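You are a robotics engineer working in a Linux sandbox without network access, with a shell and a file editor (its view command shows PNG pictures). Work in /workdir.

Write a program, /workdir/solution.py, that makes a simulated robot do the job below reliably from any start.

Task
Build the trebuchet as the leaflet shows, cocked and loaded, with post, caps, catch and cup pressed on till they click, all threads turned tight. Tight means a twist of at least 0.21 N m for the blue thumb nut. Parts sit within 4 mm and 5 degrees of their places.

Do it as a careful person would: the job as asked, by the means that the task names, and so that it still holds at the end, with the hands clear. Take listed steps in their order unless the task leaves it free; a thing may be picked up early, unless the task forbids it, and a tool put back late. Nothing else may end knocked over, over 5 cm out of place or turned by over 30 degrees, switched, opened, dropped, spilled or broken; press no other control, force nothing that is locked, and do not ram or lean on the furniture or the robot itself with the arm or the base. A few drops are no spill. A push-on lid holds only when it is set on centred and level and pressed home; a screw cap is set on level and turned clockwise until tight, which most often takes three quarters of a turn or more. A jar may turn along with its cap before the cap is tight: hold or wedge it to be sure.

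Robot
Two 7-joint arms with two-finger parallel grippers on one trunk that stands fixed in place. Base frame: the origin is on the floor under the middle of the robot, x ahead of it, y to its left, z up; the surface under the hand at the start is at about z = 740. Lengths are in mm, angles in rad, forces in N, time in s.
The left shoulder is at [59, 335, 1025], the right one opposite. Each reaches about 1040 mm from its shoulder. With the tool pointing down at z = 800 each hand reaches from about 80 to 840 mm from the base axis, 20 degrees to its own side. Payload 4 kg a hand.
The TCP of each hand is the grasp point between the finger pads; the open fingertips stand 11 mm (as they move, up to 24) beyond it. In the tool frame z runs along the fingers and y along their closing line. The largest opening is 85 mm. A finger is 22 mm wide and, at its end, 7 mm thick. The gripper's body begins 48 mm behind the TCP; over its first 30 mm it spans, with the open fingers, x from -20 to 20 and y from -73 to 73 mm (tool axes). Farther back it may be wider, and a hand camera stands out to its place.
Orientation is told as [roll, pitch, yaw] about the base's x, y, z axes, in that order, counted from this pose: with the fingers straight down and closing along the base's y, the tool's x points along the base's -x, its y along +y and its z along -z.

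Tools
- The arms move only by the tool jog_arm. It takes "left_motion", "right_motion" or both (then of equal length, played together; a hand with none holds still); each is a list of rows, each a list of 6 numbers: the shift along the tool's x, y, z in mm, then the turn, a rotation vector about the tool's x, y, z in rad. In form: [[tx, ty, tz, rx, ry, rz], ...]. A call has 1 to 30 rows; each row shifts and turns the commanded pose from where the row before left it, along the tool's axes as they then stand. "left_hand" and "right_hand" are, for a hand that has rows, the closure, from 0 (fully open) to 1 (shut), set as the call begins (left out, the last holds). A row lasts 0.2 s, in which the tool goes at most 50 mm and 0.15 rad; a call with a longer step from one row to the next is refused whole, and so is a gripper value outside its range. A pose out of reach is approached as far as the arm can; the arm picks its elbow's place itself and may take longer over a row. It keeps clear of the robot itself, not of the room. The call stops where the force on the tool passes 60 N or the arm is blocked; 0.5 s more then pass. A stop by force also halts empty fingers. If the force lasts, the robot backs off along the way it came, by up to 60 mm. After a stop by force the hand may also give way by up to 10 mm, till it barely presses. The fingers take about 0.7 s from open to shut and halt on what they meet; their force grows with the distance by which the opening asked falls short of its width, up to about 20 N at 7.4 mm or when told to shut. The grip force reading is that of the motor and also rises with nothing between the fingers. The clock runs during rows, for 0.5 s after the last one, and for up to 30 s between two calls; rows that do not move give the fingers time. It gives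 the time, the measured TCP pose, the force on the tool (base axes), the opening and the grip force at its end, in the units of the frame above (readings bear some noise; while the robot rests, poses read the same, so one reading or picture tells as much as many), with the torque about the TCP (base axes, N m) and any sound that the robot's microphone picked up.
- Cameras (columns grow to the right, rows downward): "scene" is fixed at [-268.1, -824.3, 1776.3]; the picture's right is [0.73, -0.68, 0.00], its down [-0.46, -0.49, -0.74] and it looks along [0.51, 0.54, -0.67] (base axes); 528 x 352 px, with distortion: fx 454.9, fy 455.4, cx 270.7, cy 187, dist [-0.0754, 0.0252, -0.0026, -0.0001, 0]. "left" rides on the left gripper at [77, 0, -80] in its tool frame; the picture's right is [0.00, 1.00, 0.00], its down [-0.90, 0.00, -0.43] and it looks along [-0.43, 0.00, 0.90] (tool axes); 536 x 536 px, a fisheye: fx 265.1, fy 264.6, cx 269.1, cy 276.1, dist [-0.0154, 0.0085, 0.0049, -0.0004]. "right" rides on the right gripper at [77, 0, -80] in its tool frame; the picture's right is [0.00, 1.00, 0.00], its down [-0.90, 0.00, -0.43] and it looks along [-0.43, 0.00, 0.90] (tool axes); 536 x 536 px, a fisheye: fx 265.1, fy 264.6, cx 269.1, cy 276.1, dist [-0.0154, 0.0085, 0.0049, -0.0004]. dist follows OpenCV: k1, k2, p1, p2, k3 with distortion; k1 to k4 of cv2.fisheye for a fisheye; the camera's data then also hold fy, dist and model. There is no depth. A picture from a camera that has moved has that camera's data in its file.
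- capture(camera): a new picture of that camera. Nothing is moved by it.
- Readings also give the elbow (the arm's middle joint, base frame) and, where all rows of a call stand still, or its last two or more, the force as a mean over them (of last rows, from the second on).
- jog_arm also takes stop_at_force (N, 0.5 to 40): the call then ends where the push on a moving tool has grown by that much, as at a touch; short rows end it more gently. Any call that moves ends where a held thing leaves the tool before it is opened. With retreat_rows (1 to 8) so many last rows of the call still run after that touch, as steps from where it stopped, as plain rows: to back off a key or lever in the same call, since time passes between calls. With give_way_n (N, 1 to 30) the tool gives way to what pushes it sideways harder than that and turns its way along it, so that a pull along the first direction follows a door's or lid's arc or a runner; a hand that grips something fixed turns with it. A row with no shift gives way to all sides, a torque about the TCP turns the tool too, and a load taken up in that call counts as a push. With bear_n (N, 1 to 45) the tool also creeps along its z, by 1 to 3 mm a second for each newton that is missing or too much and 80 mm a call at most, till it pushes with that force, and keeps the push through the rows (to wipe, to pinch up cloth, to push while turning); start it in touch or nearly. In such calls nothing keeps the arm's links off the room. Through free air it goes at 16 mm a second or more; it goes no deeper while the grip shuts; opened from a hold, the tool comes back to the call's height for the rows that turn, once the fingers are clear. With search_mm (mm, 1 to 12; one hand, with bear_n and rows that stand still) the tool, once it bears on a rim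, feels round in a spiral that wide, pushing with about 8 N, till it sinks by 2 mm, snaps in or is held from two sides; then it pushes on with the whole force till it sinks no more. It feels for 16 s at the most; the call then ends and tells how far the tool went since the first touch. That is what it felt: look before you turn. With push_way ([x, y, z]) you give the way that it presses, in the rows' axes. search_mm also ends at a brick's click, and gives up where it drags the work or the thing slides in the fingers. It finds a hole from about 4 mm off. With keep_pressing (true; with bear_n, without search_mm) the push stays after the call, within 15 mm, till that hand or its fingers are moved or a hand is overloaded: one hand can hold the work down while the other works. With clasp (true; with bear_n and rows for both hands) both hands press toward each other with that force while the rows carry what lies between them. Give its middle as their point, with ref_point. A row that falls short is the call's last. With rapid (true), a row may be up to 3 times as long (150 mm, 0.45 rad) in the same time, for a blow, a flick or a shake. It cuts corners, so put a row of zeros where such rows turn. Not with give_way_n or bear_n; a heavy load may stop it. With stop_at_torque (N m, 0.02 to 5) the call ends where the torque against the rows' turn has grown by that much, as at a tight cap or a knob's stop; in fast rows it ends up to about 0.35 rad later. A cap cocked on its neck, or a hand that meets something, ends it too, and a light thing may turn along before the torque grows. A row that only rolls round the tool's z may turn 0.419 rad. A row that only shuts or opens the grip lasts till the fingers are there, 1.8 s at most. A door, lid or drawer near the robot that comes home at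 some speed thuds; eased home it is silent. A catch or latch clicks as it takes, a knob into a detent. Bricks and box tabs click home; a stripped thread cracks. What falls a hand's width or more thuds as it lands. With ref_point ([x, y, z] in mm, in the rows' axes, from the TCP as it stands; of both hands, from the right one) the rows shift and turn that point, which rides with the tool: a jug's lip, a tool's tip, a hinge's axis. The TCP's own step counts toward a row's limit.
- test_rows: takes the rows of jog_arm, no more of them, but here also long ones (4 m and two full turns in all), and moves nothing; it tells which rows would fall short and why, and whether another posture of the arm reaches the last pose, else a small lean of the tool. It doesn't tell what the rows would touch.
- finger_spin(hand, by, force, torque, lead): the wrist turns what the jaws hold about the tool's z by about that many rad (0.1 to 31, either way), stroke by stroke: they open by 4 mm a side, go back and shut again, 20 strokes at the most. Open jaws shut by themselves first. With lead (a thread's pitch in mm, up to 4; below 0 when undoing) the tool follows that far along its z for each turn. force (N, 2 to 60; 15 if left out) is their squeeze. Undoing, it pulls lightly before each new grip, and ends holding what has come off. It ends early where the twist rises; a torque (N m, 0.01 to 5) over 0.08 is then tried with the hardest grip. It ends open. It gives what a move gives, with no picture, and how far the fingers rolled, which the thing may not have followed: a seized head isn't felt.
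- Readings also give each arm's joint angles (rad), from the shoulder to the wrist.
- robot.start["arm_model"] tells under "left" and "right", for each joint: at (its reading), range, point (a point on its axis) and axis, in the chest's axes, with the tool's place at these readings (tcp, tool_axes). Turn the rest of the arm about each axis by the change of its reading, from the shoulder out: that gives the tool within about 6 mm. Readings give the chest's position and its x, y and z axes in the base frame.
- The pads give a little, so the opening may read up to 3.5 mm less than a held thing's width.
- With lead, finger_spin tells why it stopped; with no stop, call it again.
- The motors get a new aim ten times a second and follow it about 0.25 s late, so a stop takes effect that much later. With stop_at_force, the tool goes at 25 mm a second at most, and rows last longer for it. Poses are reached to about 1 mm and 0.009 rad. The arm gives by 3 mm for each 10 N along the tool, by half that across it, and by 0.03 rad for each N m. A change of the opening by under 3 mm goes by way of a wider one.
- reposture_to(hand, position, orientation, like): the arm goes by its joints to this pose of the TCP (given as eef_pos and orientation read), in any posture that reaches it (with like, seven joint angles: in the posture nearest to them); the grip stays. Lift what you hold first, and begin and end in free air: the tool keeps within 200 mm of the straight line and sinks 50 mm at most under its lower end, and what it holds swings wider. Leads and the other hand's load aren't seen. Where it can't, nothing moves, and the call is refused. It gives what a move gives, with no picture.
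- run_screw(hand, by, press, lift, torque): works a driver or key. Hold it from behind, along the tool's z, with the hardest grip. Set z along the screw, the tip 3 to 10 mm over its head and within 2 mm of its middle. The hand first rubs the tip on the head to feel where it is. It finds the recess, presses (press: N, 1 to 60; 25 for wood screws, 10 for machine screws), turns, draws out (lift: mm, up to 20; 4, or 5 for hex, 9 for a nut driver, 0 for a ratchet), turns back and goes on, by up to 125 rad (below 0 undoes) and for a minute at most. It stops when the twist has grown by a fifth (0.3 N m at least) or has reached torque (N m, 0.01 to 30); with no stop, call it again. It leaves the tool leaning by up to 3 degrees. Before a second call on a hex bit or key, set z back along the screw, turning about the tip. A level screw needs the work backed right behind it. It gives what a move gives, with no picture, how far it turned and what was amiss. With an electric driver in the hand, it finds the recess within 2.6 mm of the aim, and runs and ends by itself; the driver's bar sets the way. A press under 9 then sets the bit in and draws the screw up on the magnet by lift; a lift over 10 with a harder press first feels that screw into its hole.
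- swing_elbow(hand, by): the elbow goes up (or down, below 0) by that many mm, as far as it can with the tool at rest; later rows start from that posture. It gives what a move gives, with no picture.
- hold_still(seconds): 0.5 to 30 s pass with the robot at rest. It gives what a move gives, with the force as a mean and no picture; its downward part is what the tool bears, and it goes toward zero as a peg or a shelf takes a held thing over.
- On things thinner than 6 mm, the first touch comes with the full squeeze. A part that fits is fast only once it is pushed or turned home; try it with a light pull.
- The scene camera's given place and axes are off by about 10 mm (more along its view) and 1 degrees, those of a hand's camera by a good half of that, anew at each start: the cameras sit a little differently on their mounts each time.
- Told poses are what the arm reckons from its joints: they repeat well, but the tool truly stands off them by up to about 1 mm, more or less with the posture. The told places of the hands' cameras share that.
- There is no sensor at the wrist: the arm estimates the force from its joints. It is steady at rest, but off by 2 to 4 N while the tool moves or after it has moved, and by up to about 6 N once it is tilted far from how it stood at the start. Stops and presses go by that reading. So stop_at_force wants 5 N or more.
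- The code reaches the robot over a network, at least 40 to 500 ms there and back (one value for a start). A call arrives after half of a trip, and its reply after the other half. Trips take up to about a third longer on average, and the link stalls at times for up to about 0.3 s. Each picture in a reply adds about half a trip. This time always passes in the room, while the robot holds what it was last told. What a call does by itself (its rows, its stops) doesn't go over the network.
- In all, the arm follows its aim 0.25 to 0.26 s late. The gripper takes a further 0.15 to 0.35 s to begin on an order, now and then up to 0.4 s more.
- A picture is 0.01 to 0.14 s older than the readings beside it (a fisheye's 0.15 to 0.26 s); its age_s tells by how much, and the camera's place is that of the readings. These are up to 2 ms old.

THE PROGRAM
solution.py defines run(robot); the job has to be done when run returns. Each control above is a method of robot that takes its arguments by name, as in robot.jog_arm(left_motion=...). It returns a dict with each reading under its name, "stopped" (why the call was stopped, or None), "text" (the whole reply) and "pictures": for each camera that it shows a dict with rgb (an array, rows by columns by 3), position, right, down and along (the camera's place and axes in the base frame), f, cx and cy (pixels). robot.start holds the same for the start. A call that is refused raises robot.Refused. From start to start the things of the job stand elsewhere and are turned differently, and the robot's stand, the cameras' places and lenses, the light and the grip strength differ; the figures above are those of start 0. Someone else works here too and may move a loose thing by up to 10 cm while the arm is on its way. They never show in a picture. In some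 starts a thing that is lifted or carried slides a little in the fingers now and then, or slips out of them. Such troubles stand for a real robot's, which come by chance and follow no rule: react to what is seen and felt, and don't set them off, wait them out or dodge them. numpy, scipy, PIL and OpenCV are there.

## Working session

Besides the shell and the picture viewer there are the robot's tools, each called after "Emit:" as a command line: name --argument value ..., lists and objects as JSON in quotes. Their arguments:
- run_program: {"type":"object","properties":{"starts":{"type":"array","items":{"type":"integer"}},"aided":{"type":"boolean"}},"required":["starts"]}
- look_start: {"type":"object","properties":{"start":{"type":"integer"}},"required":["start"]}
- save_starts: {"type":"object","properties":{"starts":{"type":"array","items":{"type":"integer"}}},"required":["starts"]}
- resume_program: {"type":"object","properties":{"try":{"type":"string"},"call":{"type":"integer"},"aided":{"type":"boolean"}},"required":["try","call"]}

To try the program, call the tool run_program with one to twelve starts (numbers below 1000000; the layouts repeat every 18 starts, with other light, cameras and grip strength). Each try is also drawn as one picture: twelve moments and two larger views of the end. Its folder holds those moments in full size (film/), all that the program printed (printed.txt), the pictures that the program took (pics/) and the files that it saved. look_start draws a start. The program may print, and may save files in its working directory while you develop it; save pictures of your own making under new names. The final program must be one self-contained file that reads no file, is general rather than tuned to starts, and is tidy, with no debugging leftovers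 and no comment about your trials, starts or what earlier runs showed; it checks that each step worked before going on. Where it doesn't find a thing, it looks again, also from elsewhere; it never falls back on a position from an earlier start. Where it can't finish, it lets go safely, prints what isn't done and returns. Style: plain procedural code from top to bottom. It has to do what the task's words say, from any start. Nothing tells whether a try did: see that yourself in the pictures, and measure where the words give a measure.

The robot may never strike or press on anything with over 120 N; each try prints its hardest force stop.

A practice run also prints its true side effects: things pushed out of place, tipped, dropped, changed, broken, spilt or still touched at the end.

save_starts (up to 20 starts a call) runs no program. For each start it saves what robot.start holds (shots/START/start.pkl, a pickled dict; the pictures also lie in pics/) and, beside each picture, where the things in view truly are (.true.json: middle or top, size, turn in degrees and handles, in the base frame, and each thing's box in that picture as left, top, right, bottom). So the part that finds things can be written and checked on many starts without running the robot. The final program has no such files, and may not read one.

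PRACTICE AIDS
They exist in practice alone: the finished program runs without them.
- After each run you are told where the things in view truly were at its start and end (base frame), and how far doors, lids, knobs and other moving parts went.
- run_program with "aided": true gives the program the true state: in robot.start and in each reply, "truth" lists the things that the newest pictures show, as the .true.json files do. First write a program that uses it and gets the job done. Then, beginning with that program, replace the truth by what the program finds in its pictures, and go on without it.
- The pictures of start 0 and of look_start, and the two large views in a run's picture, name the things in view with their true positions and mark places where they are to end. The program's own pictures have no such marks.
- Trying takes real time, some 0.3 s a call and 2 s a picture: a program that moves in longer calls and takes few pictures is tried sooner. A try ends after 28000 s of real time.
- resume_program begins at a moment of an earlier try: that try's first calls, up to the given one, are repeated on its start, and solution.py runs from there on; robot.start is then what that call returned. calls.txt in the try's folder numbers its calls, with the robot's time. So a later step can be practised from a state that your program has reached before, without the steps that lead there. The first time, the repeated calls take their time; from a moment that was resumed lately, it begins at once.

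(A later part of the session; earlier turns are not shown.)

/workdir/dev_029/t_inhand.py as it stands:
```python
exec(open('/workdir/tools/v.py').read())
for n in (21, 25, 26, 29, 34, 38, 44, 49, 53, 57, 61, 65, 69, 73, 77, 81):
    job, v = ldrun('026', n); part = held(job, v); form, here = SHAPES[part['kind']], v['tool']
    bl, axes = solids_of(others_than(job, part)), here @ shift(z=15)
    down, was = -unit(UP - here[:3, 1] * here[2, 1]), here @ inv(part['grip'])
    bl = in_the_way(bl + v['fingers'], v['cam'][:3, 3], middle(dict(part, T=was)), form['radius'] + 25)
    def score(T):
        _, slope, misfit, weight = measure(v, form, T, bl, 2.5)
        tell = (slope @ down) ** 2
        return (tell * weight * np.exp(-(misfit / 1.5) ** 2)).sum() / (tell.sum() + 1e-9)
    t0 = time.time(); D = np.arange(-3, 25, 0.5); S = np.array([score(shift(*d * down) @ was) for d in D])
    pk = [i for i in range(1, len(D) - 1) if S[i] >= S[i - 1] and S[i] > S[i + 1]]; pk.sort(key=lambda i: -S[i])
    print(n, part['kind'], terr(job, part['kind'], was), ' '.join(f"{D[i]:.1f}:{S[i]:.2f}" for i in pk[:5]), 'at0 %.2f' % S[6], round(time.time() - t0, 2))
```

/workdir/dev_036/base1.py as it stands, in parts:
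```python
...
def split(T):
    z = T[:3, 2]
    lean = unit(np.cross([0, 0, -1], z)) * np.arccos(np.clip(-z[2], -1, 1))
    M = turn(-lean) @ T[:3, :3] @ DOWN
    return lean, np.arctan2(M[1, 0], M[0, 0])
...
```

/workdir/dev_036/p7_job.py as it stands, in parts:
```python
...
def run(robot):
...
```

```bash
cd /workdir && tools/mk.sh && (timeout 500 python3 dev/t_inhand.py 0 > tmp/ih0.txt 2>&1 & timeout 500 python3 dev/t_inhand.py 1 > tmp/ih1.txt 2>&1; wait); tail -15 tmp/ih0.txt; tail -15 tmp/ih1.txt
```

```text
1678 solution.py
block 33 median 0.73 [(0.41, np.float64(0.68), 0.61, 110, '47', 24), (0.54, np.float64(0.57), 0.98, 102, '58', 31), (0.57, np.float64(0.81), 0.63, 100, '36', 21)]
tower 20 median 0.67 [(0.6, np.float64(0.66), 0.93, 110, '36', 25), (0.61, np.float64(0.64), 0.97, 110, '47', 28), (0.63, np.float64(0.67), 0.96, 110, '36', 29)]
tie 21 median 0.59 [(0.49, np.float64(0.68), 0.74, 100, '36', 33), (0.49, np.float64(0.7), 0.73, 97, '63', 50), (0.52, np.float64(0.64), 0.85, 92, '44', 33)]
post 10 median 0.55 [(0.33, np.float64(0.69), 0.41, 91, '56', 41), (0.46, np.float64(0.75), 0.62, 91, '50', 44), (0.49, np.float64(0.77), 0.63, 83, '47', 44)]
arm 13 median 0.71 [(0.13, np.float64(0.25), 0.55, 108, '60', 59), (0.63, np.float64(0.75), 0.9, 50, '50', 57), (0.65, np.float64(0.77), 0.9, 50, '50', 56)]
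catch 13 median 0.48 [(0.01, np.float64(0.7), None, 0, '63', 91), (0.21, np.float64(0.74), 1.0, 10, '41', 51), (0.34, np.float64(0.66), 1.0, 17, '41', 52)]
cap 35 median 0.72 [(0.38, np.float64(0.61), 0.65, 93, '52', 83), (0.38, np.float64(0.58), 0.67, 85, '52', 99), (0.42, np.float64(0.62), 0.7, 93, '52', 93)]
disc 26 median 0.655 [(0.4, np.float64(0.56), 0.73, 112, '66', 78), (0.52, np.float64(0.71), 0.75, 114, '41', 68), (0.54, np.float64(0.65), 0.86, 113, '63', 111)]
nut 10 median 0.72 [(0.0, np.float64(0.33), 0.0, 107, '63', 123), (0.0, np.float64(0.28), 0.0, 104, '63', 124), (0.48, np.float64(0.5), 0.98, 111, '47', 76)]
cup 8 median 0.87 [(0.82, np.float64(0.84), 1.0, 113, '36', 82), (0.86, np.float64(0.88), 1.0, 114, '41', 82), (0.86, np.float64(0.88), 1.0, 111, '44', 79)]
ball 8 median 0.75 [(0.62, np.float64(0.68), 0.94, 113, '44', 83), (0.68, np.float64(0.76), 0.91, 116, '66', 110), (0.73, np.float64(0.82), 0.92, 116, '36', 86)]
block 26 median 0.705 [(0.39, np.float64(0.4), 1.0, 115, '51', 21), (0.42, np.float64(0.72), 0.6, 110, '55', 18), (0.53, np.float64(0.79), 0.57, 109, '59', 29)]
tower 23 median 0.66 [(0.58, np.float64(0.64), 0.93, 111, '57', 30), (0.59, np.float64(0.65), 0.93, 115, '62', 67), (0.59, np.float64(0.65), 0.94, 114, '64', 34)]
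tie 19 median 0.56 [(0.47, np.float64(0.66), 0.74, 85, '45', 43), (0.47, np.float64(0.62), 0.78, 91, '62', 77), (0.5, np.float64(0.68), 0.75, 102, '37', 33)]
post 9 median 0.53 [(0.32, np.float64(0.68), 0.42, 99, '64', 65), (0.43, np.float64(0.74), 0.47, 95, '70', 54), (0.45, np.float64(0.75), 0.38, 88, '51', 41)]
arm 10 median 0.73 [(0.68, np.float64(0.72), 1.0, 54, '53', 45), (0.68, np.float64(0.72), 1.0, 56, '70', 58), (0.69, np.float64(0.73), 1.0, 46, '51', 45)]
catch 9 median 0.48 [(0.2, np.float64(0.72), 1.0, 10, '37', 49), (0.35, np.float64(0.79), 1.0, 15, '42', 50), (0.35, np.float64(0.79), 1.0, 15, '51', 49)]
cap 19 median 0.77 [(0.63, np.float64(0.68), 0.96, 94, '70', 71), (0.65, np.float64(0.68), 1.0, 72, '37', 57), (0.66, np.float64(0.69), 1.0, 93, '53', 53)]
disc 28 median 0.655 [(0.36, np.float64(0.64), 0.58, 113, '53', 65), (0.42, np.float64(0.73), 0.59, 113, '53', 61), (0.55, np.float64(0.64), 0.89, 114, '51', 61)]
nut 8 median 0.73 [(0.46, np.float64(0.58), 0.81, 108, '64', 111), (0.47, np.float64(0.53), 0.93, 107, '45', 79), (0.71, np.float64(0.86), 0.84, 107, '51', 73)]
cup 11 median 0.86 [(0.75, np.float64(0.77), 1.0, 114, '45', 85), (0.8, np.float64(0.82), 1.0, 109, '70', 128), (0.81, np.float64(0.83), 1.0, 110, '53', 79)]
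ball 8 median 0.725 [(0.65, np.float64(0.7), 0.95, 117, '53', 83), (0.67, np.float64(0.72), 0.96, 117, '51', 83), (0.71, np.float64(0.78), 0.94, 117, '37', 85)]
```

```bash
cd /workdir && mkdir -p dev_037 && cp dev/p*.py dev_037/ && tail -5 solution.py && df -h /workdir | tail -1
```

```text
    with suppress(robot.Refused):
        set_down(job)
        for hand in SIDE:
            park(job, hand)
    print('Not done: ' + ', '.join(step[0] for step in STEPS[done:]) if done < len(STEPS) else 'The trebuchet is built.')
/dev/vda        252G   14G   68G  17% /
```

Emit:
run_program --starts '[124,125,126,127,128,129,130,131,132,133,134,135]'

```text
start 124: the program ran to its end; ended at 1126 s after 461 calls; force stops 0; side effects: none; picture: runs/037_start124/film.png
truly, at the start (base frame, mm): trebuchet base middle [567.0, -43.0, 759.0], turned -92.0 degrees; ballast block middle [527.0, -349.0, 755.0], turned 14.0 degrees; ballast block middle [461.0, -397.0, 755.0], turned -59.0 degrees; tower frame middle [567.0, 281.0, 830.0], turned -69.0 degrees; tower frame middle [632.0, 306.0, 830.0], turned -69.0 degrees; cross tie middle [432.0, -32.0, 744.0], turned -47.0 degrees; cross tie middle [411.0, 98.0, 744.0], turned 45.0 degrees; throwing arm middle [702.0, -53.0, 779.0], turned -90.0 degrees; counterweight disc middle [524.0, -470.0, 744.0], turned -162.0 degrees; counterweight disc middle [797.0, -452.0, 744.0], turned 103.0 degrees; counterweight disc middle [413.0, -483.0, 744.0], turned -37.0 degrees; contest ball middle [415.0, -148.0, 766.0], turned 137.0 degrees; bearing cap middle [432.0, 246.0, 747.0], turned 106.0 degrees; bearing cap middle [806.0, 273.0, 747.0], turned -155.0 degrees; catch post middle [685.0, 134.0,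 817.0], turned -6.0 degrees; arm catch middle [441.0, 402.0, 754.0], turned -30.0 degrees
truly, at the end (base frame, mm): trebuchet base middle [567.0, -42.0, 759.0], turned -92.0 degrees; ballast block middle [572.0, 104.0, 770.0], turned -93.0 degrees; ballast block middle [561.0, -189.0, 770.0], turned 88.0 degrees; tower frame middle [534.0, 9.0, 835.0], turned -92.0 degrees; tower frame middle [604.0, 6.0, 835.0], turned -92.0 degrees; cross tie middle [567.0, -43.0, 789.0], turned 178.0 degrees; cross tie middle [571.0, 58.0, 789.0], turned 178.0 degrees; throwing arm middle [567.0, -58.0, 928.0], turned -92.0 degrees; counterweight disc middle [572.0, 71.0, 917.0], turned 43.0 degrees; counterweight disc middle [571.0, 72.0, 935.0], turned -138.0 degrees; counterweight disc middle [571.0, 71.0, 926.0], turned 112.0 degrees; contest ball middle [562.0, -193.0, 954.0], turned 179.0 degrees; bearing cap middle [604.0, 6.0, 913.0], turned -92.0 degrees; bearing cap middle [534.0, 9.0, 913.0], turned 87.0 degrees; catch post middle [563.0, -137.0, 832.0], turned 88.0 degrees; arm catch middle [563.0, -137.0, 914.0], turned 88.0 degrees
The trebuchet is built.

start 125: the program ran to its end; ended at 1218 s after 528 calls; force stops 0; side effects: none; picture: runs/037_start125/film.png
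truly, at the start (base frame, mm): trebuchet base middle [598.0, -49.0, 759.0], turned -88.0 degrees; ballast block middle [531.0, -397.0, 755.0], turned 145.0 degrees; ballast block middle [547.0, -482.0, 755.0], turned 155.0 degrees; tower frame middle [657.0, 275.0, 830.0], turned -90.0 degrees; tower frame middle [727.0, 275.0, 830.0], turned -90.0 degrees; cross tie middle [467.0, -73.0, 744.0], turned 132.0 degrees; cross tie middle [494.0, 230.0, 744.0], turned -106.0 degrees; throwing arm middle [734.0, -82.0, 779.0], turned -89.0 degrees; counterweight disc middle [735.0, -273.0, 744.0], turned 25.0 degrees; counterweight disc middle [579.0, -300.0, 744.0], turned 92.0 degrees; counterweight disc middle [464.0, -384.0, 744.0], turned 166.0 degrees; contest ball middle [445.0, -292.0, 766.0], turned -34.0 degrees; bearing cap middle [763.0, 423.0, 747.0], turned 58.0 degrees; bearing cap middle [804.0, 229.0, 747.0], turned 72.0 degrees; catch post middle [709.0, 136.0, 817.0], turned -150.0 degrees; arm catch middle [437.0, 323.0, 754.0], turned -35.0 degrees
truly, at the end (base frame, mm): trebuchet base middle [598.0, -49.0, 759.0], turned -88.0 degrees; ballast block middle [604.0, -195.0, 770.0], turned -88.0 degrees; ballast block middle [592.0, 98.0, 770.0], turned 92.0 degrees; tower frame middle [561.0, 0.0, 835.0], turned -88.0 degrees; tower frame middle [631.0, 3.0, 835.0], turned -88.0 degrees; cross tie middle [594.0, 52.0, 789.0], turned 3.0 degrees; cross tie middle [598.0, -50.0, 789.0], turned -178.0 degrees; throwing arm middle [599.0, -64.0, 928.0], turned -87.0 degrees; counterweight disc middle [591.0, 66.0, 935.0], turned 12.0 degrees; counterweight disc middle [591.0, 66.0, 926.0], turned 146.0 degrees; counterweight disc middle [591.0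, 67.0, 917.0], turned 157.0 degrees; contest ball middle [606.0, -199.0, 954.0], turned 148.0 degrees; bearing cap middle [631.0, 3.0, 913.0], turned 92.0 degrees; bearing cap middle [561.0, 0.0, 913.0], turned 92.0 degrees; catch post middle [602.0, -144.0, 832.0], turned 95.0 degrees; arm catch middle [602.0, -144.0, 914.0], turned -87.0 degrees
The trebuchet is built.

start 126: the program ran to its end; ended at 1044 s after 448 calls; force stops 0; side effects: none; picture: runs/037_start126/film.png
truly, at the start (base frame, mm): trebuchet base middle [470.0, -33.0, 759.0], turned -89.0 degrees; ballast block middle [547.0, -248.0, 755.0], turned 70.0 degrees; ballast block middle [349.0, -327.0, 755.0], turned -5.0 degrees; tower frame middle [527.0, 295.0, 830.0], turned -103.0 degrees; tower frame middle [595.0, 280.0, 830.0], turned -103.0 degrees; cross tie middle [337.0, 399.0, 744.0], turned 8.0 degrees; cross tie middle [308.0, 237.0, 744.0], turned -74.0 degrees; throwing arm middle [602.0, -53.0, 779.0], turned -90.0 degrees; counterweight disc middle [333.0, -479.0, 744.0], turned 98.0 degrees; counterweight disc middle [370.0, -398.0, 744.0], turned -68.0 degrees; counterweight disc middle [372.0, -244.0, 744.0], turned 93.0 degrees; contest ball middle [466.0, -378.0, 766.0], turned -111.0 degrees; bearing cap middle [578.0, 421.0, 747.0], turned -17.0 degrees; bearing cap middle [315.0, 55.0, 747.0], turned -86.0 degrees; catch post middle [336.0, 329.0, 817.0], turned 159.0 degrees; arm catch middle [400.0, 260.0, 754.0], turned 10.0 degrees
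truly, at the end (base frame, mm): trebuchet base middle [470.0, -32.0, 759.0], turned -89.0 degrees; ballast block middle [472.0, -178.0, 770.0], turned 91.0 degrees; ballast block middle [468.0, 115.0, 770.0], turned -89.0 degrees; tower frame middle [434.0, 18.0, 835.0], turned -89.0 degrees; tower frame middle [504.0, 18.0, 835.0], turned -89.0 degrees; cross tie middle [470.0, -33.0, 789.0], turned -179.0 degrees; cross tie middle [468.0, 69.0, 789.0], turned -179.0 degrees; throwing arm middle [470.0, -47.0, 928.0], turned -89.0 degrees; counterweight disc middle [468.0, 83.0, 935.0], turned -66.0 degrees; counterweight disc middle [468.0, 82.0, 926.0], turned 68.0 degrees; counterweight disc middle [468.0, 82.0, 917.0], turned 19.0 degrees; contest ball middle [473.0, -182.0, 954.0], turned 69.0 degrees; bearing cap middle [434.0, 18.0, 913.0], turned 91.0 degrees; bearing cap middle [504.0, 18.0, 913.0], turned 90.0 degrees; catch post middle [471.0, -127.0, 832.0], turned 91.0 degrees; arm catch middle [471.0, -127.0, 914.0], turned 91.0 degrees
The trebuchet is built.

start 127: the program ran to its end; ended at 1037 s after 426 calls; force stops 0; side effects: none; picture: runs/037_start127/film.png
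truly, at the start (base frame, mm): trebuchet base middle [557.0, -50.0, 759.0], turned -90.0 degrees; ballast block middle [446.0, -51.0, 755.0], turned 100.0 degrees; ballast block middle [426.0, -387.0, 755.0], turned -11.0 degrees; tower frame middle [574.0, 298.0, 830.0], turned -90.0 degrees; tower frame middle [644.0, 298.0, 830.0], turned -90.0 degrees; cross tie middle [484.0, 227.0, 744.0], turned -143.0 degrees; cross tie middle [438.0, 100.0, 744.0], turned -84.0 degrees; throwing arm middle [699.0, -9.0, 779.0], turned -88.0 degrees; counterweight disc middle [722.0, -350.0, 744.0], turned -97.0 degrees; counterweight disc middle [420.0, -171.0, 744.0], turned -1.0 degrees; counterweight disc middle [448.0, -271.0, 744.0], turned 116.0 degrees; contest ball middle [589.0, -413.0, 766.0], turned -51.0 degrees; bearing cap middle [476.0, 344.0, 747.0], turned -167.0 degrees; bearing cap middle [736.0, 169.0, 747.0], turned 29.0 degrees; catch post middle [441.0, 8.0, 817.0], turned 76.0 degrees; arm catch middle [533.0, 423.0, 754.0], turned -172.0 degrees
truly, at the end (base frame, mm): trebuchet base middle [557.0, -49.0, 759.0], turned -90.0 degrees; ballast block middle [558.0, 97.0, 770.0], turned -90.0 degrees; ballast block middle [557.0, -196.0, 770.0], turned 90.0 degrees; tower frame middle [522.0, 1.0, 835.0], turned -90.0 degrees; tower frame middle [592.0, 1.0, 835.0], turned -90.0 degrees; cross tie middle [557.0, 52.0, 789.0], turned 180.0 degrees; cross tie middle [557.0, -51.0, 789.0], turned 0.0 degrees; throwing arm middle [558.0, -64.0, 928.0], turned -90.0 degrees; counterweight disc middle [557.0, 65.0, 935.0], turned -158.0 degrees; counterweight disc middle [558.0, 65.0, 917.0], turned -121.0 degrees; counterweight disc middle [557.0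, 65.0, 926.0], turned 56.0 degrees; contest ball middle [558.0, -199.0, 954.0], turned 128.0 degrees; bearing cap middle [592.0, 1.0, 913.0], turned -90.0 degrees; bearing cap middle [522.0, 1.0, 913.0], turned 90.0 degrees; catch post middle [557.0, -144.0, 832.0], turned -91.0 degrees; arm catch middle [557.0, -144.0, 914.0], turned -90.0 degrees
The trebuchet is built.

start 128: the program ran to its end; ended at 1211 s after 428 calls; force stops 0; side effects: none; picture: runs/037_start128/film.png
truly, at the start (base frame, mm): trebuchet base middle [564.0, -58.0, 759.0], turned -91.0 degrees; ballast block middle [525.0, -438.0, 755.0], turned -12.0 degrees; ballast block middle [474.0, -296.0, 755.0], turned 112.0 degrees; tower frame middle [581.0, 272.0, 830.0], turned -97.0 degrees; tower frame middle [650.0, 264.0, 830.0], turned -97.0 degrees; cross tie middle [511.0, 425.0, 744.0], turned -7.0 degrees; cross tie middle [388.0, 254.0, 744.0], turned 124.0 degrees; throwing arm middle [708.0, -53.0, 779.0], turned -89.0 degrees; counterweight disc middle [431.0, -31.0, 744.0], turned -22.0 degrees; counterweight disc middle [708.0, -300.0, 744.0], turned 159.0 degrees; counterweight disc middle [573.0, -365.0, 744.0], turned 148.0 degrees; contest ball middle [414.0, -115.0, 766.0], turned 163.0 degrees; bearing cap middle [492.0, 255.0, 747.0], turned 141.0 degrees; bearing cap middle [799.0, 215.0, 747.0], turned 40.0 degrees; catch post middle [752.0, 348.0, 817.0], turned 98.0 degrees; arm catch middle [446.0, 132.0, 754.0], turned -112.0 degrees
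truly, at the end (base frame, mm): trebuchet base middle [564.0, -58.0, 759.0], turned -91.0 degrees; ballast block middle [562.0, -204.0, 770.0], turned 89.0 degrees; ballast block middle [568.0, 89.0, 770.0], turned 89.0 degrees; tower frame middle [600.0, -9.0, 835.0], turned -91.0 degrees; tower frame middle [530.0, -7.0, 835.0], turned -91.0 degrees; cross tie middle [566.0, 43.0, 789.0], turned 179.0 degrees; cross tie middle [564.0, -59.0, 789.0], turned 179.0 degrees; throwing arm middle [563.0, -73.0, 928.0], turned -91.0 degrees; counterweight disc middle [565.0, 57.0, 917.0], turned 173.0 degrees; counterweight disc middle [565.0, 57.0, 935.0], turned 99.0 degrees; counterweight disc middle [565.0, 57.0, 926.0], turned -62.0 degrees; contest ball middle [562.0, -208.0, 954.0], turned 71.0 degrees; bearing cap middle [600.0, -9.0, 913.0], turned -92.0 degrees; bearing cap middle [530.0, -7.0, 913.0], turned 89.0 degrees; catch post middle [562.0, -153.0, 832.0], turned 89.0 degrees; arm catch middle [562.0, -153.0, 914.0], turned 89.0 degrees
The trebuchet is built.

start 129: the program ran to its end; ended at 1061 s after 460 calls; force stops 0; side effects: none; picture: runs/037_start129/film.png
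truly, at the start (base frame, mm): trebuchet base middle [595.0, 8.0, 759.0], turned -86.0 degrees; ballast block middle [768.0, -166.0, 755.0], turned 36.0 degrees; ballast block middle [437.0, -362.0, 755.0], turned -151.0 degrees; tower frame middle [675.0, 363.0, 830.0], turned -75.0 degrees; tower frame middle [742.0, 381.0, 830.0], turned -75.0 degrees; cross tie middle [472.0, 281.0, 744.0], turned 51.0 degrees; cross tie middle [590.0, 404.0, 744.0], turned 89.0 degrees; throwing arm middle [745.0, 50.0, 779.0], turned -91.0 degrees; counterweight disc middle [476.0, -61.0, 744.0], turned 92.0 degrees; counterweight disc middle [613.0, -253.0, 744.0], turned -65.0 degrees; counterweight disc middle [788.0, -285.0, 744.0], turned -21.0 degrees; contest ball middle [710.0, -347.0, 766.0], turned 81.0 degrees; bearing cap middle [473.0, 387.0, 747.0], turned 110.0 degrees; bearing cap middle [445.0, 184.0, 747.0], turned -9.0 degrees; catch post middle [476.0, 84.0, 817.0], turned -39.0 degrees; arm catch middle [452.0, 4.0, 754.0], turned 18.0 degrees
truly, at the end (base frame, mm): trebuchet base middle [595.0, 8.0, 759.0], turned -87.0 degrees; ballast block middle [586.0, 154.0, 770.0], turned 94.0 degrees; ballast block middle [604.0, -139.0, 770.0], turned -87.0 degrees; tower frame middle [627.0, 59.0, 835.0], turned -87.0 degrees; tower frame middle [557.0, 55.0, 835.0], turned -87.0 degrees; cross tie middle [589.0, 108.0, 789.0], turned -177.0 degrees; cross tie middle [595.0, 7.0, 789.0], turned 3.0 degrees; throwing arm middle [597.0, -8.0, 928.0], turned -87.0 degrees; counterweight disc middle [590.0, 122.0, 917.0], turned -24.0 degrees; counterweight disc middle [590.0, 122.0, 926.0], turned -47.0 degrees; counterweight disc middle [590.0, 122.0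, 935.0], turned -18.0 degrees; contest ball middle [604.0, -142.0, 954.0], turned -97.0 degrees; bearing cap middle [557.0, 55.0, 913.0], turned 94.0 degrees; bearing cap middle [627.0, 59.0, 913.0], turned 93.0 degrees; catch post middle [601.0, -87.0, 832.0], turned -86.0 degrees; arm catch middle [601.0, -87.0, 914.0], turned -86.0 degrees
The trebuchet is built.

start 130: the program ran to its end; ended at 1037 s after 433 calls; force stops 0; side effects: none; picture: runs/037_start130/film.png
truly, at the start (base frame, mm): trebuchet base middle [519.0, -87.0, 759.0], turned -89.0 degrees; ballast block middle [398.0, -313.0, 755.0], turned 58.0 degrees; ballast block middle [427.0, -407.0, 755.0], turned -124.0 degrees; tower frame middle [593.0, 264.0, 830.0], turned -99.0 degrees; tower frame middle [662.0, 253.0, 830.0], turned -99.0 degrees; cross tie middle [465.0, 150.0, 744.0], turned -135.0 degrees; cross tie middle [416.0, 301.0, 744.0], turned -113.0 degrees; throwing arm middle [656.0, -78.0, 779.0], turned -90.0 degrees; counterweight disc middle [735.0, -436.0, 744.0], turned -140.0 degrees; counterweight disc middle [537.0, -528.0, 744.0], turned 53.0 degrees; counterweight disc middle [363.0, -235.0, 744.0], turned 37.0 degrees; contest ball middle [518.0, -359.0, 766.0], turned -137.0 degrees; bearing cap middle [399.0, -61.0, 747.0], turned 169.0 degrees; bearing cap middle [472.0, 412.0, 747.0], turned 130.0 degrees; catch post middle [420.0, 75.0, 817.0], turned 136.0 degrees; arm catch middle [390.0, -137.0, 754.0], turned -133.0 degrees
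truly, at the end (base frame, mm): trebuchet base middle [519.0, -87.0, 759.0], turned -89.0 degrees; ballast block middle [517.0, 60.0, 770.0], turned 91.0 degrees; ballast block middle [522.0, -233.0, 770.0], turned -90.0 degrees; tower frame middle [553.0, -36.0, 835.0], turned -89.0 degrees; tower frame middle [483.0, -38.0, 835.0], turned -89.0 degrees; cross tie middle [519.0, -88.0, 789.0], turned 1.0 degrees; cross tie middle [517.0, 14.0, 789.0], turned -179.0 degrees; throwing arm middle [520.0, -102.0, 928.0], turned -89.0 degrees; counterweight disc middle [517.0, 28.0, 935.0], turned 57.0 degrees; counterweight disc middle [517.0, 28.0, 926.0], turned -111.0 degrees; counterweight disc middle [518.0, 28.0, 917.0], turned -22.0 degrees; contest ball middle [523.0, -237.0, 954.0], turned 43.0 degrees; bearing cap middle [483.0, -38.0, 913.0], turned -89.0 degrees; bearing cap middle [553.0, -36.0, 913.0], turned -89.0 degrees; catch post middle [521.0, -182.0, 832.0], turned 90.0 degrees; arm catch middle [521.0, -182.0, 914.0], turned 91.0 degrees
The trebuchet is built.

start 131: the program ran to its end; ended at 1146 s after 485 calls; force stops 0; side effects: none; picture: runs/037_start131/film.png
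truly, at the start (base frame, mm): trebuchet base middle [592.0, -106.0, 759.0], turned -92.0 degrees; ballast block middle [547.0, -512.0, 755.0], turned -109.0 degrees; ballast block middle [476.0, -142.0, 755.0], turned -29.0 degrees; tower frame middle [658.0, 220.0, 830.0], turned -87.0 degrees; tower frame middle [728.0, 224.0, 830.0], turned -87.0 degrees; cross tie middle [556.0, 376.0, 744.0], turned -3.0 degrees; cross tie middle [519.0, 142.0, 744.0], turned -145.0 degrees; throwing arm middle [735.0, -113.0, 779.0], turned -92.0 degrees; counterweight disc middle [787.0, -506.0, 744.0], turned 150.0 degrees; counterweight disc middle [468.0, -489.0, 744.0], turned 77.0 degrees; counterweight disc middle [728.0, -331.0, 744.0], turned 108.0 degrees; contest ball middle [676.0, -470.0, 766.0], turned 147.0 degrees; bearing cap middle [440.0, -3.0, 747.0], turned 73.0 degrees; bearing cap middle [805.0, 160.0, 747.0], turned -131.0 degrees; catch post middle [690.0, 248.0, 827.0], turned 35.0 degrees; arm catch middle [511.0, 207.0, 754.0], turned 115.0 degrees
truly, at the end (base frame, mm): trebuchet base middle [592.0, -106.0, 759.0], turned -92.0 degrees; ballast block middle [588.0, -253.0, 770.0], turned -91.0 degrees; ballast block middle [596.0, 40.0, 770.0], turned -92.0 degrees; tower frame middle [628.0, -58.0, 835.0], turned -92.0 degrees; tower frame middle [558.0, -56.0, 835.0], turned -91.0 degrees; cross tie middle [595.0, -5.0, 789.0], turned 178.0 degrees; cross tie middle [592.0, -107.0, 789.0], turned 178.0 degrees; throwing arm middle [592.0, -122.0, 928.0], turned -91.0 degrees; counterweight disc middle [595.0, 8.0, 935.0], turned 104.0 degrees; counterweight disc middle [595.0, 7.0, 926.0], turned -90.0 degrees; counterweight disc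 middle [595.0, 8.0, 917.0], turned 37.0 degrees; contest ball middle [588.0, -257.0, 954.0], turned -34.0 degrees; bearing cap middle [628.0, -58.0, 913.0], turned -92.0 degrees; bearing cap middle [558.0, -56.0, 913.0], turned -91.0 degrees; catch post middle [589.0, -201.0, 832.0], turned 88.0 degrees; arm catch middle [589.0, -201.0, 914.0], turned 88.0 degrees
The trebuchet is built.

start 132: the program ran to its end; ended at 1012 s after 424 calls; force stops 0; side effects: none; picture: runs/037_start132/film.png
truly, at the start (base frame, mm): trebuchet base middle [645.0, 59.0, 759.0], turned -89.0 degrees; ballast block middle [625.0, -168.0, 755.0], turned 28.0 degrees; ballast block middle [545.0, -211.0, 755.0], turned -176.0 degrees; tower frame middle [708.0, 379.0, 830.0], turned -94.0 degrees; tower frame middle [778.0, 374.0, 830.0], turned -94.0 degrees; cross tie middle [511.0, 275.0, 744.0], turned -123.0 degrees; cross tie middle [510.0, -20.0, 744.0], turned 136.0 degrees; throwing arm middle [778.0, 74.0, 779.0], turned -91.0 degrees; counterweight disc middle [821.0, -139.0, 744.0], turned -45.0 degrees; counterweight disc middle [506.0, -113.0, 744.0], turned 131.0 degrees; counterweight disc middle [621.0, -308.0, 744.0], turned -37.0 degrees; contest ball middle [747.0, -184.0, 766.0], turned -79.0 degrees; bearing cap middle [697.0, 488.0, 747.0], turned 168.0 degrees; bearing cap middle [497.0, 466.0, 747.0], turned 167.0 degrees; catch post middle [537.0, 157.0, 817.0], turned -159.0 degrees; arm catch middle [597.0, 362.0, 754.0], turned 17.0 degrees
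truly, at the end (base frame, mm): trebuchet base middle [645.0, 60.0, 759.0], turned -89.0 degrees; ballast block middle [642.0, 206.0, 770.0], turned 91.0 degrees; ballast block middle [648.0, -87.0, 770.0], turned -89.0 degrees; tower frame middle [609.0, 109.0, 835.0], turned -89.0 degrees; tower frame middle [679.0, 110.0, 835.0], turned -89.0 degrees; cross tie middle [645.0, 58.0, 789.0], turned 1.0 degrees; cross tie middle [643.0, 160.0, 789.0], turned -179.0 degrees; throwing arm middle [646.0, 44.0, 928.0], turned -89.0 degrees; counterweight disc middle [643.0, 175.0, 935.0], turned 16.0 degrees; counterweight disc middle [643.0, 174.0, 917.0], turned 13.0 degrees; counterweight disc middle [643.0, 175.0, 926.0], turned 85.0 degrees; contest ball middle [649.0, -91.0, 954.0], turned -32.0 degrees; bearing cap middle [609.0, 109.0, 913.0], turned -88.0 degrees; bearing cap middle [679.0, 110.0, 913.0], turned -89.0 degrees; catch post middle [647.0, -35.0, 832.0], turned -89.0 degrees; arm catch middle [647.0, -35.0, 914.0], turned 92.0 degrees
The trebuchet is built.

start 133: the program ran to its end; ended at 1080 s after 450 calls; force stops 0; side effects: none; picture: runs/037_start133/film.png
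truly, at the start (base frame, mm): trebuchet base middle [589.0, -103.0, 759.0], turned -94.0 degrees; ballast block middle [493.0, -392.0, 755.0], turned -15.0 degrees; ballast block middle [595.0, -333.0, 755.0], turned 11.0 degrees; tower frame middle [683.0, 255.0, 830.0], turned -100.0 degrees; tower frame middle [752.0, 243.0, 830.0], turned -100.0 degrees; cross tie middle [480.0, 153.0, 744.0], turned 153.0 degrees; cross tie middle [481.0, 27.0, 744.0], turned 84.0 degrees; throwing arm middle [749.0, -78.0, 779.0], turned -89.0 degrees; counterweight disc middle [773.0, -434.0, 744.0], turned -74.0 degrees; counterweight disc middle [454.0, -494.0, 744.0], turned -79.0 degrees; counterweight disc middle [465.0, -134.0, 744.0], turned -174.0 degrees; contest ball middle [555.0, -501.0, 766.0], turned -142.0 degrees; bearing cap middle [573.0, 244.0, 747.0], turned 64.0 degrees; bearing cap middle [629.0, 415.0, 747.0], turned -136.0 degrees; catch post middle [493.0, 223.0, 817.0], turned -43.0 degrees; arm catch middle [568.0, 179.0, 754.0], turned -90.0 degrees
truly, at the end (base frame, mm): trebuchet base middle [589.0, -103.0, 759.0], turned -94.0 degrees; ballast block middle [580.0, -249.0, 770.0], turned 86.0 degrees; ballast block middle [600.0, 44.0, 770.0], turned 87.0 degrees; tower frame middle [628.0, -55.0, 835.0], turned -94.0 degrees; tower frame middle [558.0, -50.0, 835.0], turned -94.0 degrees; cross tie middle [589.0, -104.0, 789.0], turned -4.0 degrees; cross tie middle [596.0, -2.0, 789.0], turned 176.0 degrees; throwing arm middle [588.0, -118.0, 928.0], turned -95.0 degrees; counterweight disc middle [598.0, 11.0, 935.0], turned -154.0 degrees; counterweight disc middle [598.0, 11.0, 926.0], turned 80.0 degrees; counterweight disc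 middle [598.0, 11.0, 917.0], turned 17.0 degrees; contest ball middle [577.0, -252.0, 954.0], turned 32.0 degrees; bearing cap middle [628.0, -55.0, 913.0], turned -94.0 degrees; bearing cap middle [558.0, -50.0, 913.0], turned -94.0 degrees; catch post middle [583.0, -197.0, 832.0], turned -94.0 degrees; arm catch middle [583.0, -197.0, 914.0], turned -95.0 degrees
The trebuchet is built.

start 134: the program ran to its end; ended at 1103 s after 449 calls; force stops 0; side effects: none; picture: runs/037_start134/film.png
truly, at the start (base frame, mm): trebuchet base middle [571.0, 73.0, 759.0], turned -90.0 degrees; ballast block middle [725.0, -155.0, 755.0], turned -17.0 degrees; ballast block middle [379.0, -8.0, 755.0], turned -170.0 degrees; tower frame middle [607.0, 375.0, 830.0], turned -90.0 degrees; tower frame middle [677.0, 375.0, 830.0], turned -90.0 degrees; cross tie middle [539.0, 415.0, 744.0], turned -99.0 degrees; cross tie middle [430.0, 233.0, 744.0], turned 11.0 degrees; throwing arm middle [710.0, 40.0, 779.0], turned -87.0 degrees; counterweight disc middle [419.0, 70.0, 744.0], turned -111.0 degrees; counterweight disc middle [503.0, -161.0, 744.0], turned 8.0 degrees; counterweight disc middle [401.0, -373.0, 744.0], turned -141.0 degrees; contest ball middle [518.0, -379.0, 766.0], turned 163.0 degrees; bearing cap middle [663.0, 500.0, 747.0], turned -78.0 degrees; bearing cap middle [429.0, 137.0, 747.0], turned -87.0 degrees; catch post middle [429.0, 377.0, 817.0], turned -153.0 degrees; arm catch middle [410.0, 309.0, 754.0], turned -163.0 degrees
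truly, at the end (base frame, mm): trebuchet base middle [571.0, 73.0, 759.0], turned -90.0 degrees; ballast block middle [572.0, 220.0, 770.0], turned -90.0 degrees; ballast block middle [571.0, -73.0, 770.0], turned 89.0 degrees; tower frame middle [536.0, 123.0, 835.0], turned -90.0 degrees; tower frame middle [607.0, 124.0, 835.0], turned -90.0 degrees; cross tie middle [571.0, 72.0, 789.0], turned 0.0 degrees; cross tie middle [572.0, 175.0, 789.0], turned 0.0 degrees; throwing arm middle [571.0, 58.0, 928.0], turned -90.0 degrees; counterweight disc middle [570.0, 189.0, 926.0], turned 129.0 degrees; counterweight disc middle [571.0, 188.0, 917.0], turned -112.0 degrees; counterweight disc middle [571.0, 188.0, 935.0], turned 146.0 degrees; contest ball middle [572.0, -77.0, 954.0], turned -25.0 degrees; bearing cap middle [607.0, 124.0, 913.0], turned -90.0 degrees; bearing cap middle [536.0, 123.0, 913.0], turned 90.0 degrees; catch post middle [571.0, -22.0, 832.0], turned -90.0 degrees; arm catch middle [571.0, -22.0, 914.0], turned 89.0 degrees
The trebuchet is built.

start 135: the program ran to its end; ended at 1006 s after 429 calls; force stops 0; side effects: none; picture: runs/037_start135/film.png
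truly, at the start (base frame, mm): trebuchet base middle [507.0, -140.0, 759.0], turned -89.0 degrees; ballast block middle [456.0, -448.0, 755.0], turned 169.0 degrees; ballast block middle [393.0, -258.0, 755.0], turned 179.0 degrees; tower frame middle [561.0, 174.0, 830.0], turned -88.0 degrees; tower frame middle [631.0, 176.0, 830.0], turned -88.0 degrees; cross tie middle [466.0, 309.0, 744.0], turned -85.0 degrees; cross tie middle [359.0, 41.0, 744.0], turned -122.0 degrees; throwing arm middle [652.0, -103.0, 779.0], turned -90.0 degrees; counterweight disc middle [620.0, -302.0, 744.0], turned -80.0 degrees; counterweight disc middle [414.0, -380.0, 744.0], turned -170.0 degrees; counterweight disc middle [499.0, -538.0, 744.0], turned -33.0 degrees; contest ball middle [383.0, -128.0, 766.0], turned 86.0 degrees; bearing cap middle [429.0, 62.0, 747.0], turned 167.0 degrees; bearing cap middle [730.0, 217.0, 747.0], turned 102.0 degrees; catch post middle [645.0, 303.0, 817.0], turned -121.0 degrees; arm catch middle [417.0, 140.0, 754.0], turned -148.0 degrees
truly, at the end (base frame, mm): trebuchet base middle [507.0, -140.0, 759.0], turned -89.0 degrees; ballast block middle [510.0, -287.0, 770.0], turned 91.0 degrees; ballast block middle [504.0, 6.0, 770.0], turned 91.0 degrees; tower frame middle [541.0, -90.0, 835.0], turned -89.0 degrees; tower frame middle [471.0, -91.0, 835.0], turned -89.0 degrees; cross tie middle [508.0, -142.0, 789.0], turned -179.0 degrees; cross tie middle [506.0, -40.0, 789.0], turned -179.0 degrees; throwing arm middle [508.0, -156.0, 928.0], turned -89.0 degrees; counterweight disc middle [505.0, -26.0, 935.0], turned 150.0 degrees; counterweight disc middle [505.0, -26.0, 926.0], turned -180.0 degrees; counterweight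 disc middle [505.0, -26.0, 917.0], turned -20.0 degrees; contest ball middle [512.0, -291.0, 954.0], turned -3.0 degrees; bearing cap middle [471.0, -91.0, 913.0], turned 91.0 degrees; bearing cap middle [541.0, -90.0, 913.0], turned 91.0 degrees; catch post middle [509.0, -235.0, 832.0], turned -89.0 degrees; arm catch middle [509.0, -235.0, 914.0], turned 91.0 degrees
The trebuchet is built.
```

```bash
cd /workdir && ls runs/037_start124 runs/037_start124/film && ls runs/037_start124/pics | tail -4 && head -5 runs/037_start124/calls.txt | cut -c1-250 && grep -n finger_spin runs/037_start124/calls.txt | cut -c1-300
```

```text
runs/037_start124:
calls.txt
film
film.png
pics
printed.txt
solution.py

runs/037_start124/film:
00_0s.png
01_28s.png
02_97s.png
03_123s.png
04_178s.png
05_222s.png
06_324s.png
07_405s.png
08_566s.png
09_712s.png
10_1020s.png
11_1126s.png
503_right.json
503_right.png
510_right.json
510_right.png
1 6.7 s jog_arm
2 9.5 s jog_arm
3 14.3 s reposture_to
4 17.6 s jog_arm
5 18.8 s hold_still
406:406 894.7 s finger_spin
407:407 954.4 s finger_spin
408:408 1019.9 s finger_spin
409:409 1033.0 s finger_spin
```

View /workdir/runs/037_start124/film.png

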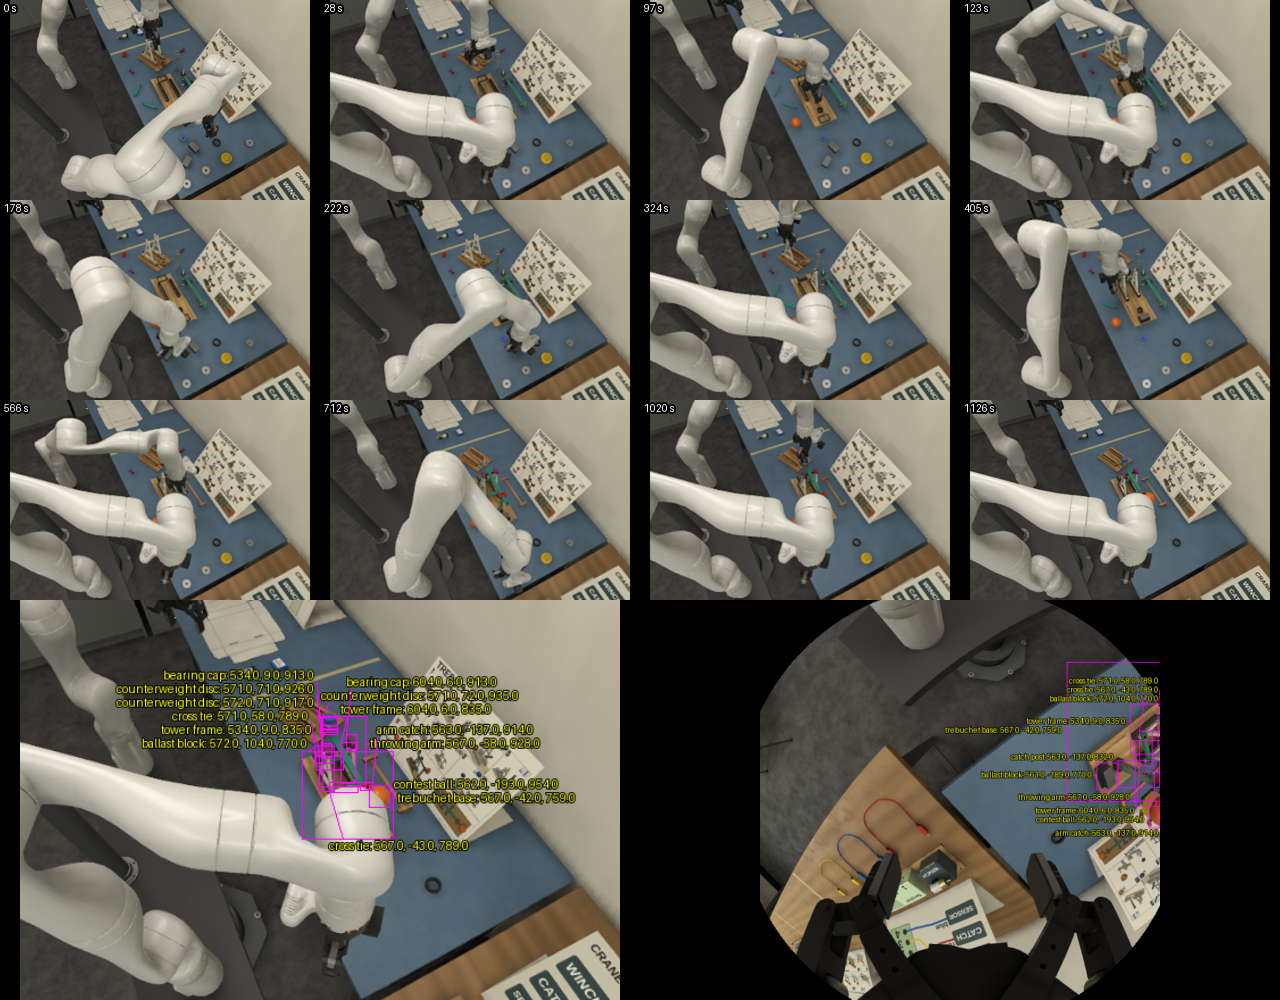

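```bash
cd /workdir && cat runs/037_start124/pics/510_right.json | head -c 900; echo; cat > tools/ends.py <<'EOF'
"""Montage of the nut (first look after the last finger_spin) and the last look (ball in cup) of each try of a run."""
import sys, glob, re, cv2, numpy as np
rows = []
for d in sorted(glob.glob(f'runs/{sys.argv[1]}_start*')):
    calls = [l.split() for l in open(d + '/calls.txt')]
    spins = [float(c[1]) for c in calls if c[-1] == 'finger_spin']
    caps = [float(c[1]) for c in calls if c[-1] == 'capture']
    pics = sorted(glob.glob(d + '/pics/*_left.png') + glob.glob(d + '/pics/*_right.png'), key=lambda p: int(re.findall(r'(\d+)_\w+\.png', p)[0]))
    pics = pics[-len(caps):]
    k = next((i for i, t in enumerate(caps) if spins and t > spins[-1]), len(caps) - 1)
    a = cv2.imread(pics[k])[150:420, 133:403]
    b = cv2.resize(cv2.imread(pics[-1])[40:500, 38:498], (270, 270), interpolation=cv2.INTER_AREA)
    im = np.hstack([a, b]); cv2.putText(im, d.split('start')[1] + f' spins{len(spins)}', (4, 16), 0, 0.55, (0, 255, 255), 2)
    rows.append(im)
while len(rows) % 3: rows.append(np.zeros_like(rows[0]))
cv2.imwrite('tmp/ends.png', np.vstack([np.hstack(rows[i:i + 3]) for i in range(0, len(rows), 3)]))
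EOF
python3 tools/ends.py 037
```

```text
{"position": [564.3, -115.9, 1098.1], "right": [0.9989, -0.0472, 0.0061], "down": [-0.0451, -0.8985, 0.4366], "along": [-0.0151, -0.4364, -0.8996], "f": 265.1, "cx": 269.1, "cy": 276.1, "fy": 264.6, "dist": [-0.0154, 0.0085, 0.0049, -0.0004], "model": "fisheye", "age_s": 0.188}
```

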